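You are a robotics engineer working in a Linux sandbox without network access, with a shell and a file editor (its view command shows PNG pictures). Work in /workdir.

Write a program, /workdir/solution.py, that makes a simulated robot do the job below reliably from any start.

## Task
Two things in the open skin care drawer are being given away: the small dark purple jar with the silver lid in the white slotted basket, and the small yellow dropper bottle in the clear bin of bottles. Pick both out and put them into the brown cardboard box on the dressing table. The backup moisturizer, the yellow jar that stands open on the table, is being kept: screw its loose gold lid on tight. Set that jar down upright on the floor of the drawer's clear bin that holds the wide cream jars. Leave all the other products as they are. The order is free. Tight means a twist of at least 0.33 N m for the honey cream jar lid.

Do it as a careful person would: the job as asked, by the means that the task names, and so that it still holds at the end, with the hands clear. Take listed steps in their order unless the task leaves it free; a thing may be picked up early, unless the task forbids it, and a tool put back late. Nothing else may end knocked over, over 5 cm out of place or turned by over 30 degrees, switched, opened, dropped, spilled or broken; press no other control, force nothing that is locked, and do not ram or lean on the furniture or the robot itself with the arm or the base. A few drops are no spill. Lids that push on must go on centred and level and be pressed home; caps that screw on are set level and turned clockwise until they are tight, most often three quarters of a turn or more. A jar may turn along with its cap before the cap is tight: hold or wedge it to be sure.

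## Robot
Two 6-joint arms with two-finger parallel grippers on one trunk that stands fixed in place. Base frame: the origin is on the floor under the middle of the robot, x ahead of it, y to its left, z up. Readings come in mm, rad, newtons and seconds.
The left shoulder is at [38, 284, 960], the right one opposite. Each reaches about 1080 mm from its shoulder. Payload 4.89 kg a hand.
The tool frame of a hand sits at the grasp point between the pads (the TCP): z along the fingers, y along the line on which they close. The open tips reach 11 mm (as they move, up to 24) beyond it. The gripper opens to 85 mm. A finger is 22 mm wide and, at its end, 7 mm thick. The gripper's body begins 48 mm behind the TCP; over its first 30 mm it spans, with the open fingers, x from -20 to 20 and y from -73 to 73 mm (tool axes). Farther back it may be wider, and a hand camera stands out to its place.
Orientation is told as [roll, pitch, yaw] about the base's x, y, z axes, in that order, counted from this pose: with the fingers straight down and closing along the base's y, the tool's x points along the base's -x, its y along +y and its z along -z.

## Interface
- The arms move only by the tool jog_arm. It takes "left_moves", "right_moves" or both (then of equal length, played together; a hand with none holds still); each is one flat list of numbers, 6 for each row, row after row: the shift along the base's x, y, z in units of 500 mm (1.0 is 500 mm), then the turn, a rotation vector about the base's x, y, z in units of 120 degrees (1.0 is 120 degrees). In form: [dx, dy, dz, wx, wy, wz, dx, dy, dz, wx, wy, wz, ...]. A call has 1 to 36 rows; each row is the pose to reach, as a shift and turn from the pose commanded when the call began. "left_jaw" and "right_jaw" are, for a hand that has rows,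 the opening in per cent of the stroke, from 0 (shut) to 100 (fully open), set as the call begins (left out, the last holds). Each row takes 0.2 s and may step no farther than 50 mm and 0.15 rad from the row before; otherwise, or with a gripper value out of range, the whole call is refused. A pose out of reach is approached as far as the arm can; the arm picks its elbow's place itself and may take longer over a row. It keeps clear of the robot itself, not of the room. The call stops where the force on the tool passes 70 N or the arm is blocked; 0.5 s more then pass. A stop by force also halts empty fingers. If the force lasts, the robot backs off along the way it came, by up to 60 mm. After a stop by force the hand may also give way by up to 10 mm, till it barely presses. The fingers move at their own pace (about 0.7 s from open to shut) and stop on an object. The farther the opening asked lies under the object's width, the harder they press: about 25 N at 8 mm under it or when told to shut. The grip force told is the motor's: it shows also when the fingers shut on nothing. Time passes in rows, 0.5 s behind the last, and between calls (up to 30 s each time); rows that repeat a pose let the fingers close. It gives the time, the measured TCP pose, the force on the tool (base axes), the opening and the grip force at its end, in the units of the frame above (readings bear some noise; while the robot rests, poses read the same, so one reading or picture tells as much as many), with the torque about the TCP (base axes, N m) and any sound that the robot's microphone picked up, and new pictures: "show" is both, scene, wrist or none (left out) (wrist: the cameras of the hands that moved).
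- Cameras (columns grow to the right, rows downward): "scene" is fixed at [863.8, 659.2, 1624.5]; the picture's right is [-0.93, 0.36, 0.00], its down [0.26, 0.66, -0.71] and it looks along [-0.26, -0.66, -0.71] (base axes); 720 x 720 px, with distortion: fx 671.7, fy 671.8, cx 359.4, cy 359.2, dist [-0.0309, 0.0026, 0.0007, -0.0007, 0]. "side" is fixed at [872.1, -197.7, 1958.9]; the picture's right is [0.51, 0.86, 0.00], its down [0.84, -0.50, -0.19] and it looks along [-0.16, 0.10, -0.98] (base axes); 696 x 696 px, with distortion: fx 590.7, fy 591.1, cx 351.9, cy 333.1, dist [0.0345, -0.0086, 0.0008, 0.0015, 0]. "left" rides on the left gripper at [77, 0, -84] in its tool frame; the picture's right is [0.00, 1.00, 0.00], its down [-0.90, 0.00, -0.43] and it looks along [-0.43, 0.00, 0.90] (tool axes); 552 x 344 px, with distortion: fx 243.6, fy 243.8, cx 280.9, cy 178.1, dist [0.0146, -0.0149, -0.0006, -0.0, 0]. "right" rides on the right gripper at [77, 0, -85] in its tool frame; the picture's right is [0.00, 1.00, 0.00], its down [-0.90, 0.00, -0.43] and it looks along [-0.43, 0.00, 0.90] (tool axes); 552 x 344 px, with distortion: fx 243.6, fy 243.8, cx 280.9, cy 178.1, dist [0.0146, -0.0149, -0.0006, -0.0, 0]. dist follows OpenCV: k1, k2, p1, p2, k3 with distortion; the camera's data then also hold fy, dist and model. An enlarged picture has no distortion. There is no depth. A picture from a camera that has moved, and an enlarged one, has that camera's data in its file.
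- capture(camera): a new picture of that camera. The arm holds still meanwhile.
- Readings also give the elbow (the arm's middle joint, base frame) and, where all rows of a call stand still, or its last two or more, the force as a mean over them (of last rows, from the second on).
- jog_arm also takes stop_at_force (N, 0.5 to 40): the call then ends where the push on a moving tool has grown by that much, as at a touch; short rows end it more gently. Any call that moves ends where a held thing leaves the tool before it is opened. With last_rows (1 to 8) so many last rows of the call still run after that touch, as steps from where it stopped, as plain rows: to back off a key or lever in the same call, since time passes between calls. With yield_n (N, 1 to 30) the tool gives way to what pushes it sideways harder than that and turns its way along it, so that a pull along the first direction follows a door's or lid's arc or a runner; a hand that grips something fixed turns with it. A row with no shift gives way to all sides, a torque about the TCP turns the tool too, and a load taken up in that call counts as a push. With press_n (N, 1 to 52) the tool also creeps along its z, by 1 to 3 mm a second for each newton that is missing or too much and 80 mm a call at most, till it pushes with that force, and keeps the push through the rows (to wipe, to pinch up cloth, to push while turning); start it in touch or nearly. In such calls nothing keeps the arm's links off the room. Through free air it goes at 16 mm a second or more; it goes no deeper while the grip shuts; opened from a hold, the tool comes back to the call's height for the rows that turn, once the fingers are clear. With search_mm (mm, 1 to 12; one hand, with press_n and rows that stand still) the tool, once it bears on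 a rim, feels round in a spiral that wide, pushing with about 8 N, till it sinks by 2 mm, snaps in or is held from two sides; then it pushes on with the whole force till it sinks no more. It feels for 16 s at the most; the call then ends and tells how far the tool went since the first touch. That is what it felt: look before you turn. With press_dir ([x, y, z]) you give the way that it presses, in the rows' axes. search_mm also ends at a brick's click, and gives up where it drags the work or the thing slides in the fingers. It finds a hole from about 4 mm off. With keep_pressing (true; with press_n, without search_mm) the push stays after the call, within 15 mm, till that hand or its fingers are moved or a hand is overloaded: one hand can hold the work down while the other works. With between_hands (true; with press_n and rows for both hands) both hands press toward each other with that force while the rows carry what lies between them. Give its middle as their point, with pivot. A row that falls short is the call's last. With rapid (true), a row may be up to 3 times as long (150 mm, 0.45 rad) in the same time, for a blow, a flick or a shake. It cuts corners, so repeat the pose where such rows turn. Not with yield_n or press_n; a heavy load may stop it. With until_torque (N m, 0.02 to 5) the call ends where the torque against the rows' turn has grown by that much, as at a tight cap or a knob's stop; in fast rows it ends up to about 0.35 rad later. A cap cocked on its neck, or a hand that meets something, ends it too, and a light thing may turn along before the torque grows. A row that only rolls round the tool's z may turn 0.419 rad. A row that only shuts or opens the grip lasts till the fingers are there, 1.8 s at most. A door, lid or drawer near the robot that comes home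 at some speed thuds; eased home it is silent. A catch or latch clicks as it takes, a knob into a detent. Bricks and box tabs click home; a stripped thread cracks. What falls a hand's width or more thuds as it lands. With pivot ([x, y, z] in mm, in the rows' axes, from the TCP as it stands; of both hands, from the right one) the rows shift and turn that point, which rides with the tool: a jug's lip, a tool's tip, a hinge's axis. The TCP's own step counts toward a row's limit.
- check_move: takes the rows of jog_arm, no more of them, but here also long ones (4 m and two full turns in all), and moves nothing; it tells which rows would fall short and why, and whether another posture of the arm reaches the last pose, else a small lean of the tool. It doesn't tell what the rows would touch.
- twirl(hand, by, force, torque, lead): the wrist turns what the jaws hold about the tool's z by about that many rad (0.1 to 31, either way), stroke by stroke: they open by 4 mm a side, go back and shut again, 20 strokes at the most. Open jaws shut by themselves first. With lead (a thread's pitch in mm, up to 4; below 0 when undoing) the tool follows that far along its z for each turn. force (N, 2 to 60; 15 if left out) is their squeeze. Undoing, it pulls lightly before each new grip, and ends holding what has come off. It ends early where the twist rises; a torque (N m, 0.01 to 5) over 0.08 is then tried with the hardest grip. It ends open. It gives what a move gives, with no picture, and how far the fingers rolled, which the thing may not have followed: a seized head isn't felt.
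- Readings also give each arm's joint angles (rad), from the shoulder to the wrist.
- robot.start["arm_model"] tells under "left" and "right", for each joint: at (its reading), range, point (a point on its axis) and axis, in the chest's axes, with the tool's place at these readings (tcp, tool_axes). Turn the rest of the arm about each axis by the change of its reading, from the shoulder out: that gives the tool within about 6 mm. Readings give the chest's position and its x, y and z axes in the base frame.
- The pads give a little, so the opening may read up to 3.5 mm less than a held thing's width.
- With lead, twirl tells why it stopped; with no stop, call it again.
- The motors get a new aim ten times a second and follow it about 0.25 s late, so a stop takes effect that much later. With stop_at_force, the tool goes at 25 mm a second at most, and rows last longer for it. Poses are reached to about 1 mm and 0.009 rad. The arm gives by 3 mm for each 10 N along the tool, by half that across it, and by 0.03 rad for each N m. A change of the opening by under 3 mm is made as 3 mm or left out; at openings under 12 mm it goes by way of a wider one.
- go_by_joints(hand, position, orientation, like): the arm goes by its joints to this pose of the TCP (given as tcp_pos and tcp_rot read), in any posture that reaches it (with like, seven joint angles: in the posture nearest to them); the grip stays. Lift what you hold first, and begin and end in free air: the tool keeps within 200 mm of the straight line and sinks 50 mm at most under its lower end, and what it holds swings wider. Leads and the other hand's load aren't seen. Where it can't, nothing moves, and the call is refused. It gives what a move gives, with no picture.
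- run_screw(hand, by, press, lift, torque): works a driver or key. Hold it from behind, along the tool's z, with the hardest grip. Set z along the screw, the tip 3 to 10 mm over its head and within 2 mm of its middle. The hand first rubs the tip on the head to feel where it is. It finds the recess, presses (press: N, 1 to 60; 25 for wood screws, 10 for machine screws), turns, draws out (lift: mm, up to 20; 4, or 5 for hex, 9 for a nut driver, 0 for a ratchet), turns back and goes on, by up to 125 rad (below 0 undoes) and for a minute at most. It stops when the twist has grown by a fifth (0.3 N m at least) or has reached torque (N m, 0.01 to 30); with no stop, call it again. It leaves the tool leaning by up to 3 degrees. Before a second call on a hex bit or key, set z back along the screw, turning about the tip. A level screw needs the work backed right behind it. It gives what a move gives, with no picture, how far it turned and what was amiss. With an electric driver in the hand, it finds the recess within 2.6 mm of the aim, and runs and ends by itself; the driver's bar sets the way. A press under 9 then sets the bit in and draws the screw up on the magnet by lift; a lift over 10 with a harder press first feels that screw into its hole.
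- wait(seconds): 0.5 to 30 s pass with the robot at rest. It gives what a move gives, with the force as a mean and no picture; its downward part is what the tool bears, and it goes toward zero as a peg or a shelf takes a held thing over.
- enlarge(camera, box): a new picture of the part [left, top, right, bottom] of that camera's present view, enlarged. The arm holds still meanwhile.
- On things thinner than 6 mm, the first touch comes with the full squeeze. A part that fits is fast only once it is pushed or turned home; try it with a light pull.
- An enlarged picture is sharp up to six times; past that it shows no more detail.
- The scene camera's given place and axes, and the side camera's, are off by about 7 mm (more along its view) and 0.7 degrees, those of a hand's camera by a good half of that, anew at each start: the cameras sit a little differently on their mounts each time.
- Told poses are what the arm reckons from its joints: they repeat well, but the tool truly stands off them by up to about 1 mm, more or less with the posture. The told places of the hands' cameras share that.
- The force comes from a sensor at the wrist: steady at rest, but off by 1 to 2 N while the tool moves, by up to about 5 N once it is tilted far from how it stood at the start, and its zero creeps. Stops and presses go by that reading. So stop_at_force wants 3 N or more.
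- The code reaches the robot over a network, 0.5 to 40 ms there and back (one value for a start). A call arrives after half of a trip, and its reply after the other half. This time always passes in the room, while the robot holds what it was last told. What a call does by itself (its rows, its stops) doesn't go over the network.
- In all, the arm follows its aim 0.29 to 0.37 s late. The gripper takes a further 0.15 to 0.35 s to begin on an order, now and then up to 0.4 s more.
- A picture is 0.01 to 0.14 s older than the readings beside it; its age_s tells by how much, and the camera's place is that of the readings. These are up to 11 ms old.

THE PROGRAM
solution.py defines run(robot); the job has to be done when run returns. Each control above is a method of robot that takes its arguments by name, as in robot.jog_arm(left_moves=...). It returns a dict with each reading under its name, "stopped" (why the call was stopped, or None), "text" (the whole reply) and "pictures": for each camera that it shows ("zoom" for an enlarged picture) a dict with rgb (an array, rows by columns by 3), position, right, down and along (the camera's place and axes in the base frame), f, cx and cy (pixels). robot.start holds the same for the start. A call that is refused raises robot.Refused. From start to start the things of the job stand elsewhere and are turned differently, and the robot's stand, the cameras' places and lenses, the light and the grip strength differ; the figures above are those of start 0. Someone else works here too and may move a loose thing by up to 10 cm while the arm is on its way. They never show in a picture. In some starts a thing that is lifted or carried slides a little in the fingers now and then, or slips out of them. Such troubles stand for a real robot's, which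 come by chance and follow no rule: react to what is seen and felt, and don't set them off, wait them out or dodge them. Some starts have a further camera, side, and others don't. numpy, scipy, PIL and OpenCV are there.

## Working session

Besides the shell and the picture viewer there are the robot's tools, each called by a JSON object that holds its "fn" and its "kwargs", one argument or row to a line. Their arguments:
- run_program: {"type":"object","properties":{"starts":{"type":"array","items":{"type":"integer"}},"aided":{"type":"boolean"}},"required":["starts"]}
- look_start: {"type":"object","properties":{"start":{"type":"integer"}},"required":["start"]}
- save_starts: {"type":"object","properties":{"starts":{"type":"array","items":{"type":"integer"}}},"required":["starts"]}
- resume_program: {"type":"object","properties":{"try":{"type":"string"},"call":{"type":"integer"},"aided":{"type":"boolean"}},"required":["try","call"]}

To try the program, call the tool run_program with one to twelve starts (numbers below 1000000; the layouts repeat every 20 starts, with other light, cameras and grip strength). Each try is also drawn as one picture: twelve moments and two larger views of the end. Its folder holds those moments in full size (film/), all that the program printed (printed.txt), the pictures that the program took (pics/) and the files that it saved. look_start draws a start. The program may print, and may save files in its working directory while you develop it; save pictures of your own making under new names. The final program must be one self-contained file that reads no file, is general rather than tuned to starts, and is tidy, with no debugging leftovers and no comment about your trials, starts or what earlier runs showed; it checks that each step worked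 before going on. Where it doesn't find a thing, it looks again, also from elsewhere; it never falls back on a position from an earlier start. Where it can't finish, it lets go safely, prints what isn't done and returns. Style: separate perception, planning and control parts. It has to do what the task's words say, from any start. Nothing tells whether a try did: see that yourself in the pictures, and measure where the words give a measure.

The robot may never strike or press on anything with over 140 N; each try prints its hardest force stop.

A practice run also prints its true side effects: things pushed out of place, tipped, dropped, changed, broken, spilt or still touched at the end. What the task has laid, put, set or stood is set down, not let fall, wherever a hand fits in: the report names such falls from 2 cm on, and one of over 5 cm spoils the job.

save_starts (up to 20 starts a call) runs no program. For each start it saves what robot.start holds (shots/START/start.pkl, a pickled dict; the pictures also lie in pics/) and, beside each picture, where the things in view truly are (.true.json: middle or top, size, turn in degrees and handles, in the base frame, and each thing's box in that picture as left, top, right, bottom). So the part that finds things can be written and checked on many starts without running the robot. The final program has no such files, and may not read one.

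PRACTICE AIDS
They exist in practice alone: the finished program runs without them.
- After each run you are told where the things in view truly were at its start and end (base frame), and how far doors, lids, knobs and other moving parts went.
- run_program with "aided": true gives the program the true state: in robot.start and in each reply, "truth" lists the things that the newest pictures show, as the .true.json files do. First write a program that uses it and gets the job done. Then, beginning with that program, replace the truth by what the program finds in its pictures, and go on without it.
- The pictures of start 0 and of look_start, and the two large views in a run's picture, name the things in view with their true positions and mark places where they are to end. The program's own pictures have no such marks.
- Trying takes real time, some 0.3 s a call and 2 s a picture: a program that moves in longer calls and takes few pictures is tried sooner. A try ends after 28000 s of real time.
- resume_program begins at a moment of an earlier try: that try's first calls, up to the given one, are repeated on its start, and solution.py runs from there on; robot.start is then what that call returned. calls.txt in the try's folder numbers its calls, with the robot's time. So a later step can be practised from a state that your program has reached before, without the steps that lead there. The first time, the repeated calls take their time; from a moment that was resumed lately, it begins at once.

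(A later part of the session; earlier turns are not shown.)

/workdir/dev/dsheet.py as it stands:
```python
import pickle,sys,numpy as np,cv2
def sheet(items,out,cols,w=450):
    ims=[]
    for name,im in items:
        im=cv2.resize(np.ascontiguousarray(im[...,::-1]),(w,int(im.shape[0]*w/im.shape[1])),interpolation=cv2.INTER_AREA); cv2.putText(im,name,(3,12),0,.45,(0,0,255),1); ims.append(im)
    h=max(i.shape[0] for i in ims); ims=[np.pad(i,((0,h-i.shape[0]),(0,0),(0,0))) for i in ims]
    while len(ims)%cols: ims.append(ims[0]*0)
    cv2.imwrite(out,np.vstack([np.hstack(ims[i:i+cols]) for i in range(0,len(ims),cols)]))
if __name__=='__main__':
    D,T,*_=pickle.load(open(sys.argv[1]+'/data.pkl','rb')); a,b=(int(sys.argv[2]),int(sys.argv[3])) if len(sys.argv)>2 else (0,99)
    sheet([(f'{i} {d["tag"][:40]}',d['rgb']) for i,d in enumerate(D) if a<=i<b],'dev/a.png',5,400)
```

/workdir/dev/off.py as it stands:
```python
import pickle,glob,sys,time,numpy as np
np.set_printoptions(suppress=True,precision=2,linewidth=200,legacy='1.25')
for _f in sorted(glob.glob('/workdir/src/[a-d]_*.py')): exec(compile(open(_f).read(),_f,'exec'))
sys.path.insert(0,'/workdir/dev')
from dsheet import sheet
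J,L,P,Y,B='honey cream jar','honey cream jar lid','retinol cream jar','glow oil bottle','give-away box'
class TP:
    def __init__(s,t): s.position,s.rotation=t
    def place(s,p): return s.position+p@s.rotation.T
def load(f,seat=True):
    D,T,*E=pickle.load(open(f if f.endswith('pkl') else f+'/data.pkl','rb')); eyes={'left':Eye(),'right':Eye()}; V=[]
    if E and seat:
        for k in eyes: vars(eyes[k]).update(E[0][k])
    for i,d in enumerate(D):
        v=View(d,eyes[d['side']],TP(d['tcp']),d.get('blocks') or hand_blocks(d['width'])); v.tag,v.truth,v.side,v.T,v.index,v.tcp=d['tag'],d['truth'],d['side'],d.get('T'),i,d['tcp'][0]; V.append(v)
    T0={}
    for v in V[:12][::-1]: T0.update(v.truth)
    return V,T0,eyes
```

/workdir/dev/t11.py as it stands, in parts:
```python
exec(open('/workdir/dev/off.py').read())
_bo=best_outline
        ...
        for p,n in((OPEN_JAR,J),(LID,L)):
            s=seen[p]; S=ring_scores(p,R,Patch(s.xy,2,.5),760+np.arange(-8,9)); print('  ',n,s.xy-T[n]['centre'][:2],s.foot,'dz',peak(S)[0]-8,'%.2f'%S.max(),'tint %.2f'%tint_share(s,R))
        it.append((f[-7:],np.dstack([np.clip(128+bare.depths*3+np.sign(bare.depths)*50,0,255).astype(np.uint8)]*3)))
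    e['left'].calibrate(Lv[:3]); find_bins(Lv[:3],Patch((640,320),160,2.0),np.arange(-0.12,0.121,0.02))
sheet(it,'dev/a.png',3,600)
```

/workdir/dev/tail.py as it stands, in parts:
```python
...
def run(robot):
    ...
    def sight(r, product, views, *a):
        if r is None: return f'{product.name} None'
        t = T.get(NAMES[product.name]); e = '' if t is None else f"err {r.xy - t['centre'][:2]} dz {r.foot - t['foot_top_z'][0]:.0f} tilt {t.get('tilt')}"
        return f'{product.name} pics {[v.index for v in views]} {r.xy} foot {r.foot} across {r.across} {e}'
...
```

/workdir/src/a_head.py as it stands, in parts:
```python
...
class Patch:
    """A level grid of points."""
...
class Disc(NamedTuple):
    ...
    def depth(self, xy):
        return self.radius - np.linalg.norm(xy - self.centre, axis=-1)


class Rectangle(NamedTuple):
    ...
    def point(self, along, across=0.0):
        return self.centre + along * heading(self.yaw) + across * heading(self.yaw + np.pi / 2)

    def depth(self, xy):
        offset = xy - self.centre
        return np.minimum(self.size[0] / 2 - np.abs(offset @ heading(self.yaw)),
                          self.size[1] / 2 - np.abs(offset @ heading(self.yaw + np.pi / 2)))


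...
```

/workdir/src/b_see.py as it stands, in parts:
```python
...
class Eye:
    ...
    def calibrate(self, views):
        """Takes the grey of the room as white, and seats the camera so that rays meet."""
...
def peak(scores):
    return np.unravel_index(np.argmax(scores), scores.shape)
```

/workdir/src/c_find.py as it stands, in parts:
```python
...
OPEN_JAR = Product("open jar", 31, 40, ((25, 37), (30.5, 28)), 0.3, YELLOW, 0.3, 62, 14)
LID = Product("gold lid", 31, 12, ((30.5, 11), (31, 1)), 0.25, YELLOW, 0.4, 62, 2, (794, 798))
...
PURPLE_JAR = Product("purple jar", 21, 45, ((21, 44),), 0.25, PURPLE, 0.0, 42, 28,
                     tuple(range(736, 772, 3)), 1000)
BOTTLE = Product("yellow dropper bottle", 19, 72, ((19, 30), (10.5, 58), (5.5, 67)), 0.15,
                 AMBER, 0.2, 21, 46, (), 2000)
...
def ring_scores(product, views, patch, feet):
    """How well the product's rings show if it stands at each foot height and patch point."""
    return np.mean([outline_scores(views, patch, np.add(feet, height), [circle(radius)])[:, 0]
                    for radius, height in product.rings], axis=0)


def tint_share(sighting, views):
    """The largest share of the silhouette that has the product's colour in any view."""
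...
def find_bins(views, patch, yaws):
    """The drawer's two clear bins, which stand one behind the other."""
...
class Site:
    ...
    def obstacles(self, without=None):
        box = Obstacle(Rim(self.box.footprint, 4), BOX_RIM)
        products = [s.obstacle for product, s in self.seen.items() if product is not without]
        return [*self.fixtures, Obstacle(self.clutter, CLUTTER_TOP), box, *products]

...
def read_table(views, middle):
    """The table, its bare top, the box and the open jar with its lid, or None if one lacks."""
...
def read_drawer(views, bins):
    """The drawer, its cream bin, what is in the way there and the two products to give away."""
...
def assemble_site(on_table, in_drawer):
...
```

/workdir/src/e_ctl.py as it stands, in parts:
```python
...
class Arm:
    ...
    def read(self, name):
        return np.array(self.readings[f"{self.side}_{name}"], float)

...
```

{"fn": "run_program", "kwargs": {
  "starts": [0,3,5,9,12,14],
  "aided": true
}}

```text
start 0: the program ran to its end; ended at 56 s after 26 calls; force stops 0; side effects: none; picture: runs/014_start0/film.png
truly, at the start (base frame, mm): retinol cream jar middle [757.0, 129.0, 779.0], turned 0.0 degrees; give-away box middle [865.0, -458.0, 805.0], turned 97.0 degrees; glow oil bottle middle [817.0, 288.0, 757.0], turned -90.0 degrees; honey cream jar middle [925.0, -64.0, 780.0], turned -29.0 degrees; cream bin top [618.0, 285.0, 734.0], turned -90.0 degrees; neck cream jar lid middle [577.0, 210.0, 790.0], turned -90.0 degrees; rose lotion bottle cap middle [669.0, 196.0, 807.0], turned -90.0 degrees; neck cream jar middle [577.0, 210.0, 764.0], turned -90.0 degrees; vitamin serum bottle cap middle [721.0, 233.0, 802.0], turned -90.0 degrees; renewing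 serum bottle dropper middle [722.0, 198.0, 786.0], turned -90.0 degrees; cream spatula middle [650.0, 306.0, 780.0], turned -62.0 degrees; lip care stick middle [587.0, 141.0, 750.0], turned -96.0 degrees; plumping cream jar lid middle [650.0, 306.0, 771.0], turned -90.0 degrees; lip shine stick middle [596.0, 157.0, 750.0], turned 92.0 degrees; lip shine stick cap middle [569.0, 156.0, 745.0], turned 92.0 degrees; rose lotion bottle middle [669.0, 196.0, 768.0], turned -90.0 degrees
truly, at the end (base frame, mm): retinol cream jar middle [757.0, 129.0, 779.0], turned 0.0 degrees; give-away box middle [865.0, -458.0, 805.0], turned 97.0 degrees; glow oil bottle middle [817.0, 288.0, 757.0], turned -90.0 degrees; honey cream jar middle [925.0, -64.0, 780.0], turned -29.0 degrees; cream bin top [618.0, 285.0, 734.0], turned -90.0 degrees; rose lotion bottle cap middle [669.0, 196.0, 807.0], turned -90.0 degrees; renewing serum bottle dropper middle [722.0, 198.0, 786.0], turned -90.0 degrees; vitamin serum bottle cap middle [721.0, 233.0, 802.0], turned -90.0 degrees; essence bottle cap middle [765.0, 201.0, 809.0], turned -90.0 degrees; day lotion bottle cap middle [781.0, 292.0, 813.0], turned -90.0 degrees; peptide serum bottle dropper middle [768.0, 245.0, 783.0], turned -90.0 degrees; retinol cream jar lid middle [757.0, 129.0, 794.0], turned 0.0 degrees; lip scrub jar lid middle [692.0, 147.0, 775.0], turned 111.0 degrees; black serum bottle dropper middle [818.0, 199.0, 781.0], turned -89.0 degrees; rose lotion bottle middle [669.0, 196.0, 768.0], turned -90.0 degrees; renewing serum bottle middle [722.0, 198.0, 766.0], turned -90.0 degrees

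start 3: the program ran to its end; ended at 57 s after 26 calls; force stops 0; side effects: none; picture: runs/014_start3/film.png
truly, at the start (base frame, mm): retinol cream jar middle [657.0, 129.0, 779.0], turned 0.0 degrees; give-away box middle [739.0, -546.0, 805.0], turned -18.0 degrees; glow oil bottle middle [717.0, 288.0, 757.0], turned -90.0 degrees; honey cream jar middle [871.0, -181.0, 780.0], turned -176.0 degrees; cream bin top [518.0, 285.0, 734.0], turned -90.0 degrees; rose lotion bottle cap middle [569.0, 196.0, 807.0], turned -90.0 degrees; renewing serum bottle dropper middle [622.0, 197.0, 786.0], turned -90.0 degrees; vitamin serum bottle cap middle [621.0, 233.0, 802.0], turned -90.0 degrees; neck cream jar lid middle [477.0, 210.0, 790.0], turned -90.0 degrees; essence bottle cap middle [665.0, 201.0, 809.0], turned -90.0 degrees; retinol cream jar lid middle [657.0, 129.0, 794.0], turned 0.0 degrees; lip scrub jar lid middle [592.0, 147.0, 775.0], turned 111.0 degrees; peptide serum bottle dropper middle [668.0, 245.0, 783.0], turned -90.0 degrees; rose lotion bottle middle [569.0, 196.0, 768.0], turned -90.0 degrees; day lotion bottle cap middle [681.0, 292.0, 813.0], turned -90.0 degrees; lip scrub jar middle [596.0, 145.0, 763.0], turned 111.0 degrees
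truly, at the end (base frame, mm): retinol cream jar middle [657.0, 129.0, 779.0], turned 0.0 degrees; give-away box middle [739.0, -546.0, 805.0], turned -18.0 degrees; glow oil bottle middle [717.0, 288.0, 757.0], turned -90.0 degrees; honey cream jar middle [871.0, -181.0, 780.0], turned -176.0 degrees; cream bin top [518.0, 285.0, 734.0], turned -90.0 degrees; rose lotion bottle cap middle [569.0, 196.0, 807.0], turned -90.0 degrees; renewing serum bottle dropper middle [622.0, 197.0, 786.0], turned -90.0 degrees; vitamin serum bottle cap middle [621.0, 233.0, 802.0], turned -90.0 degrees; essence bottle cap middle [665.0, 201.0, 809.0], turned -90.0 degrees; day lotion bottle cap middle [681.0, 292.0, 813.0], turned -90.0 degrees; peptide serum bottle dropper middle [668.0, 245.0, 783.0], turned -90.0 degrees; retinol cream jar lid middle [657.0, 129.0, 794.0], turned 0.0 degrees; lip scrub jar lid middle [592.0, 147.0, 775.0], turned 111.0 degrees; black serum bottle dropper middle [718.0, 199.0, 781.0], turned -89.0 degrees; rose lotion bottle middle [569.0, 196.0, 768.0], turned -90.0 degrees; renewing serum bottle middle [622.0, 197.0, 766.0], turned -90.0 degrees

start 5: the program ran to its end; ended at 55 s after 26 calls; force stops 0; side effects: none; picture: runs/014_start5/film.png
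truly, at the start (base frame, mm): retinol cream jar middle [657.0, 229.0, 779.0], turned 0.0 degrees; give-away box middle [767.0, -434.0, 805.0], turned -73.0 degrees; glow oil bottle middle [717.0, 388.0, 757.0], turned -90.0 degrees; honey cream jar middle [670.0, 71.0, 780.0], turned 45.0 degrees; cream bin top [518.0, 385.0, 734.0], turned -90.0 degrees; rose lotion bottle cap middle [569.0, 296.0, 807.0], turned -90.0 degrees; neck cream jar lid middle [477.0, 310.0, 790.0], turned -90.0 degrees; renewing serum bottle dropper middle [622.0, 297.0, 786.0], turned -90.0 degrees; vitamin serum bottle cap middle [621.0, 333.0, 802.0], turned -90.0 degrees; essence bottle cap middle [665.0, 301.0, 809.0], turned -90.0 degrees; lip scrub jar lid middle [592.0, 247.0, 775.0], turned 111.0 degrees; honey cream jar lid middle [780.0, -80.0, 766.0], turned -90.0 degrees; neck cream jar middle [477.0, 310.0, 764.0], turned -90.0 degrees; retinol cream jar lid middle [657.0, 229.0, 794.0], turned 0.0 degrees; rose lotion bottle middle [569.0, 296.0, 768.0], turned -90.0 degrees; peptide serum bottle dropper middle [668.0, 345.0, 783.0], turned -90.0 degrees
truly, at the end (base frame, mm): retinol cream jar middle [657.0, 229.0, 779.0], turned 0.0 degrees; give-away box middle [767.0, -434.0, 805.0], turned -73.0 degrees; glow oil bottle middle [717.0, 388.0, 757.0], turned -90.0 degrees; honey cream jar middle [670.0, 71.0, 780.0], turned 45.0 degrees; cream bin top [518.0, 385.0, 734.0], turned -90.0 degrees; rose lotion bottle cap middle [569.0, 296.0, 807.0], turned -90.0 degrees; renewing serum bottle dropper middle [622.0, 297.0, 786.0], turned -90.0 degrees; vitamin serum bottle cap middle [621.0, 333.0, 802.0], turned -90.0 degrees; essence bottle cap middle [665.0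, 301.0, 809.0], turned -90.0 degrees; day lotion bottle cap middle [681.0, 392.0, 813.0], turned -90.0 degrees; peptide serum bottle dropper middle [668.0, 345.0, 783.0], turned -90.0 degrees; retinol cream jar lid middle [657.0, 229.0, 794.0], turned 0.0 degrees; lip scrub jar lid middle [592.0, 247.0, 775.0], turned 111.0 degrees; neck cream jar lid middle [477.0, 310.0, 790.0], turned -90.0 degrees; rose lotion bottle middle [569.0, 296.0, 768.0], turned -90.0 degrees; black serum bottle dropper middle [718.0, 299.0, 781.0], turned -89.0 degrees

start 9: the program ran to its end; ended at 56 s after 26 calls; force stops 0; side effects: none; picture: runs/014_start9/film.png
truly, at the start (base frame, mm): retinol cream jar middle [757.0, 179.0, 779.0], turned 0.0 degrees; give-away box middle [836.0, -410.0, 805.0], turned -39.0 degrees; glow oil bottle middle [817.0, 338.0, 757.0], turned -90.0 degrees; honey cream jar middle [851.0, 56.0, 780.0], turned 147.0 degrees; cream bin top [618.0, 335.0, 734.0], turned -90.0 degrees; rose lotion bottle cap middle [669.0, 246.0, 807.0], turned -90.0 degrees; neck cream jar lid middle [577.0, 260.0, 790.0], turned -90.0 degrees; vitamin serum bottle cap middle [721.0, 283.0, 802.0], turned -90.0 degrees; renewing serum bottle dropper middle [722.0, 247.0, 786.0], turned -90.0 degrees; essence bottle cap middle [765.0, 251.0, 809.0], turned -90.0 degrees; cream spatula middle [650.0, 356.0, 780.0], turned -62.0 degrees; day lotion bottle cap middle [781.0, 342.0, 813.0], turned -90.0 degrees; peptide serum bottle dropper middle [768.0, 295.0, 783.0], turned -90.0 degrees; plumping cream jar lid middle [650.0, 356.0, 771.0], turned -90.0 degrees; neck cream jar middle [577.0, 260.0, 764.0], turned -90.0 degrees; rose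 lotion bottle middle [669.0, 246.0, 768.0], turned -90.0 degrees
truly, at the end (base frame, mm): retinol cream jar middle [757.0, 179.0, 779.0], turned 0.0 degrees; give-away box middle [836.0, -410.0, 805.0], turned -39.0 degrees; glow oil bottle middle [817.0, 338.0, 757.0], turned -90.0 degrees; honey cream jar middle [851.0, 56.0, 780.0], turned 147.0 degrees; cream bin top [618.0, 335.0, 734.0], turned -90.0 degrees; rose lotion bottle cap middle [669.0, 246.0, 807.0], turned -90.0 degrees; renewing serum bottle dropper middle [722.0, 247.0, 786.0], turned -90.0 degrees; vitamin serum bottle cap middle [721.0, 283.0, 802.0], turned -90.0 degrees; essence bottle cap middle [765.0, 251.0, 809.0], turned -90.0 degrees; day lotion bottle cap middle [781.0, 342.0, 813.0], turned -90.0 degrees; peptide serum bottle dropper middle [768.0, 295.0, 783.0], turned -90.0 degrees; retinol cream jar lid middle [757.0, 179.0, 794.0], turned 0.0 degrees; black serum bottle dropper middle [818.0, 249.0, 781.0], turned -89.0 degrees; lip scrub jar lid middle [692.0, 197.0, 775.0], turned 111.0 degrees; renewing serum bottle middle [722.0, 247.0, 766.0], turned -90.0 degrees; calming serum bottle dropper middle [808.0, 296.0, 774.0], turned -90.0 degrees

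start 12: the program ran to its end; ended at 55 s after 26 calls; force stops 0; side effects: none; picture: runs/014_start12/film.png
truly, at the start (base frame, mm): retinol cream jar middle [657.0, 229.0, 779.0], turned 0.0 degrees; give-away box middle [740.0, -225.0, 805.0], turned 176.0 degrees; glow oil bottle middle [717.0, 388.0, 757.0], turned -90.0 degrees; honey cream jar middle [685.0, 23.0, 780.0], turned -2.0 degrees; cream bin top [518.0, 385.0, 734.0], turned -90.0 degrees; rose lotion bottle cap middle [569.0, 296.0, 807.0], turned -90.0 degrees; neck cream jar lid middle [477.0, 310.0, 790.0], turned -90.0 degrees; vitamin serum bottle cap middle [621.0, 333.0, 802.0], turned -90.0 degrees; renewing serum bottle dropper middle [622.0, 298.0, 786.0], turned -90.0 degrees; cream spatula middle [550.0, 406.0, 780.0], turned -62.0 degrees; day lotion bottle cap middle [681.0, 392.0, 813.0], turned -90.0 degrees; plumping cream jar lid middle [550.0, 406.0, 771.0], turned -90.0 degrees; essence bottle cap middle [665.0, 301.0, 809.0], turned -90.0 degrees; peptide serum bottle dropper middle [668.0, 345.0, 783.0], turned -90.0 degrees; neck cream jar middle [477.0, 310.0, 764.0], turned -90.0 degrees; barrier cream jar lid middle [546.0, 465.0, 776.0], turned -90.0 degrees
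truly, at the end (base frame, mm): retinol cream jar middle [657.0, 229.0, 779.0], turned 0.0 degrees; give-away box middle [740.0, -225.0, 805.0], turned 176.0 degrees; glow oil bottle middle [717.0, 388.0, 757.0], turned -90.0 degrees; honey cream jar middle [685.0, 23.0, 780.0], turned -2.0 degrees; cream bin top [518.0, 385.0, 734.0], turned -90.0 degrees; rose lotion bottle cap middle [569.0, 296.0, 807.0], turned -90.0 degrees; renewing serum bottle dropper middle [622.0, 298.0, 786.0], turned -90.0 degrees; vitamin serum bottle cap middle [621.0, 333.0, 802.0], turned -90.0 degrees; essence bottle cap middle [665.0, 301.0, 809.0], turned -90.0 degrees; day lotion bottle cap middle [681.0, 392.0, 813.0], turned -90.0 degrees; peptide serum bottle dropper middle [668.0, 345.0, 783.0], turned -90.0 degrees; retinol cream jar lid middle [657.0, 229.0, 794.0], turned 0.0 degrees; lip scrub jar lid middle [592.0, 247.0, 775.0], turned 111.0 degrees; black serum bottle dropper middle [718.0, 299.0, 781.0], turned -89.0 degrees; rose lotion bottle middle [569.0, 296.0, 768.0], turned -90.0 degrees; renewing serum bottle middle [622.0, 298.0, 766.0], turned -90.0 degrees

start 14: the program ran to its end; ended at 55 s after 26 calls; force stops 0; side effects: none; picture: runs/014_start14/film.png
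truly, at the start (base frame, mm): retinol cream jar middle [707.0, 179.0, 779.0], turned 0.0 degrees; give-away box middle [774.0, -466.0, 805.0], turned 115.0 degrees; glow oil bottle middle [767.0, 338.0, 757.0], turned -90.0 degrees; honey cream jar middle [888.0, -19.0, 780.0], turned -150.0 degrees; cream bin top [568.0, 335.0, 734.0], turned -90.0 degrees; rose lotion bottle cap middle [619.0, 246.0, 807.0], turned -90.0 degrees; renewing serum bottle dropper middle [672.0, 248.0, 786.0], turned -90.0 degrees; vitamin serum bottle cap middle [671.0, 283.0, 802.0], turned -90.0 degrees; neck cream jar lid middle [527.0, 260.0, 790.0], turned -90.0 degrees; essence bottle cap middle [715.0, 251.0, 809.0], turned -90.0 degrees; day lotion bottle cap middle [731.0, 342.0, 813.0], turned -90.0 degrees; peptide serum bottle dropper middle [718.0, 295.0, 783.0], turned -90.0 degrees; cream spatula middle [600.0, 356.0, 780.0], turned -62.0 degrees; lip scrub jar lid middle [642.0, 197.0, 775.0], turned 111.0 degrees; rose lotion bottle middle [619.0, 246.0, 768.0], turned -90.0 degrees; retinol cream jar lid middle [707.0, 179.0, 794.0], turned 0.0 degrees
truly, at the end (base frame, mm): retinol cream jar middle [707.0, 179.0, 779.0], turned 0.0 degrees; give-away box middle [774.0, -466.0, 805.0], turned 115.0 degrees; glow oil bottle middle [767.0, 338.0, 757.0], turned -90.0 degrees; honey cream jar middle [888.0, -19.0, 780.0], turned -150.0 degrees; cream bin top [568.0, 335.0, 734.0], turned -90.0 degrees; rose lotion bottle cap middle [619.0, 246.0, 807.0], turned -90.0 degrees; vitamin serum bottle cap middle [671.0, 283.0, 802.0], turned -90.0 degrees; renewing serum bottle dropper middle [672.0, 248.0, 786.0], turned -90.0 degrees; essence bottle cap middle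 [715.0, 251.0, 809.0], turned -90.0 degrees; day lotion bottle cap middle [731.0, 342.0, 813.0], turned -90.0 degrees; peptide serum bottle dropper middle [718.0, 295.0, 783.0], turned -90.0 degrees; retinol cream jar lid middle [707.0, 179.0, 794.0], turned 0.0 degrees; lip scrub jar lid middle [642.0, 197.0, 775.0], turned 111.0 degrees; neck cream jar lid middle [527.0, 260.0, 790.0], turned -90.0 degrees; rose lotion bottle middle [619.0, 246.0, 768.0], turned -90.0 degrees; cream spatula middle [600.0, 356.0, 780.0], turned -62.0 degrees
```

```bash
cd /workdir; cat > dev/t12.py <<'E'
exec(open('/workdir/dev/off.py').read())
_bo=best_outline; BO=[]
def best_outline(*a):
    r=_bo(*a); BO.append('%.2f'%r[0]); return r
def survey(V,e):
    R=V[:5]; Lv=V[5:12]
    e['right'].calibrate(R); a=read_table(R,np.array([800,-250.]))
    e['left'].calibrate(Lv[:3]); bins=find_bins(Lv[:3],Patch((640,320),160,2.0),np.arange(-0.12,0.121,0.02))
    e['left'].calibrate(Lv); bins=find_bins(Lv,Patch((bins[0].centre+bins[1].centre)/2,20,1.0),bins[0].yaw+np.linspace(-.05,.05,21))
    b=read_drawer(Lv,bins)
    return assemble_site(a,b)
def draw(site):
    p=Patch((760,-80),(360,640),1.0); H=np.where(site.bare.depth(p.xy)>0,760.,720.)
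    for f,top in site.obstacles(): H=np.where(f.depth(p.xy)>0,np.maximum(H,top),H)
    return cv2.applyColorMap(np.clip((H-720)*255/190,0,255).astype(np.uint8),cv2.COLORMAP_TURBO)[...,::-1]
if __name__=='__main__':
  it=[]
  for f in sorted(glob.glob(sys.argv[1])):
    V,T,e=load(f,False); o=np.array(T['cream bin'].get('top',T['cream bin'].get('centre'))[:2]); t=time.time(); BO.clear()
    try: site=survey(V,e)
    except Exception as x: print(f,'FAIL',repr(x),BO); continue
    print(f[-8:],'%.0fs'%(time.time()-t),BO,'edge',site.table.point(-300)[0]-o[0],'%.3f'%site.table.yaw,'bin',site.cream_bin.footprint.centre-o,'%.3f'%site.cream_bin.footprint.yaw,'drawer',site.drawer.point(-260)-o,'counter',site.fixtures[2][0].point(-300)-o,'n',len(site.fixtures),'box',site.box.footprint.centre-T[B]['centre'][:2])
    for p,n,vs in((OPEN_JAR,J,V[:5]),(LID,L,V[:5]),(PURPLE_JAR,P,V[5:12]),(BOTTLE,Y,V[5:12])):
        s=site.seen[p]; z=T[n]['foot_top_z'][0]; S=ring_scores(p,vs,Patch(s.xy,2,.5),z+np.arange(-8,9)); print('     ',n,s.xy-T[n]['centre'][:2],s.foot,'dz',peak(S)[0]-8,'%.2f'%S.max(),'tint %.2f'%tint_share(s,vs),end=';')
    print(); it.append((f[-7:],draw(site))); pickle.dump((site,o,T),open(f+'/site.pkl','wb')) if 0 else 0
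  sheet(it,'dev/a.png',2,1000)
E
python dev/t12.py 'runs/014_*'; python - <<'E'
exec(open('/workdir/dev/off.py').read())
V,T,e=load('/workdir/runs/014_start5'); sheet([(str(v.index),v.rgb) for v in V],'/workdir/dev/b.png',4,500)
E
```

```text
4_start0 9s ['0.69', '0.68', '0.58', '0.48', '0.50', '0.57', '0.47'] edge 101.76574383936725 -0.000 bin [7.   0.63] 0.005 drawer [-87.   -38.84] counter [299.19 -35.95] n 53 box [1.27 2.61]
      honey cream jar [0. 2.] 760.0 dz 1 0.68 tint 0.93;      honey cream jar lid [-0.5  1. ] 760.0 dz -1 0.57 tint 0.95;      retinol cream jar [0.5  0.16] 757 dz -1 0.69 tint 0.15;      glow oil bottle [-1.5  -1.34] 733.0 dz 2 0.28 tint 0.51;
_start12 8s ['0.78', '0.80', '0.36', '0.54', '0.55', '0.53', '0.36'] edge 105.01392231007219 -0.000 bin [-4.  1.] 0.000 drawer [-96. -37.] counter [291. -36.] n 55 box [ 1.01 -0.47]
      honey cream jar [ 0.5 -0.5] 760.0 dz -1 0.67 tint 0.97;      honey cream jar lid [-94.5  98. ] 790 dz 7 0.39 tint 0.96;      retinol cream jar [0.  0.5] 758 dz 0 0.76 tint 0.05;      glow oil bottle [-1.  -1.5] 733.0 dz 2 0.33 tint 0.57;
_start14 8s ['0.75', '0.71', '0.56', '0.46', '0.52', '0.57', '0.45'] edge 103.14812910371018 -0.000 bin [7. 2.] 0.000 drawer [-85. -36.] counter [301. -37.] n 60 box [0.15 1.28]
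      honey cream jar [ 0.5 -0.5] 760.0 dz 1 0.69 tint 0.91;      honey cream jar lid [ 0.  -1.5] 760.0 dz -1 0.62 tint 0.99;      retinol cream jar [0.  0.5] 757 dz -1 0.76 tint 0.07;      glow oil bottle [-1.5 -1. ] 733.0 dz 2 0.31 tint 0.53;
4_start3 8s ['0.72', '0.70', '0.50', '0.55', '0.54', '0.57', '0.42'] edge 104.01421936405859 -0.000 bin [-3.  1.] 0.000 drawer [-95. -38.] counter [277. -39.] n 53 box [2.51 0.94]
      honey cream jar [0.5 1. ] 760.0 dz 1 0.68 tint 0.92;      honey cream jar lid [1. 0.] 760.0 dz -2 0.59 tint 0.96;      retinol cream jar [ 0.5 -0.5] 759 dz 1 0.79 tint 0.05;      glow oil bottle [ 0.  -2.5] 733.0 dz 2 0.37 tint 0.52;
4_start5 9s ['0.74', '0.74', '0.38', '0.54', '0.53', '0.61', '0.41'] edge 103.0 -0.000 bin [-4.  2.] 0.000 drawer [-96. -35.] counter [305. -34.] n 50 box [-0.01  0.77]
      honey cream jar [ 0.  -0.5] 760.0 dz 3 0.69 tint 0.95;      honey cream jar lid [-0.5  0. ] 760.0 dz -1 0.63 tint 0.98;      retinol cream jar [ 0.5 -0.5] 758 dz 0 0.81 tint 0.04;      glow oil bottle [-0.5 -1.5] 733.0 dz 2 0.36 tint 0.51;
4_start9 9s ['0.74', '0.74', '0.44', '0.45', '0.39', '0.51', '0.59'] edge 101.09359170217897 -0.000 bin [10.  5.] 0.000 drawer [-84. -28.] counter [306. -29.] n 59 box [-1.91  2.5 ]
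      honey cream jar [-1.5 -0.5] 760.0 dz 2 0.65 tint 0.91;      honey cream jar lid [-1.   0.5] 760.0 dz -2 0.57 tint 0.95;      retinol cream jar [ 1.5 -1. ] 760 dz 2 0.73 tint 0.09;      glow oil bottle [ 1.5 -0.5] 733.0 dz 4 0.30 tint 0.52;
```

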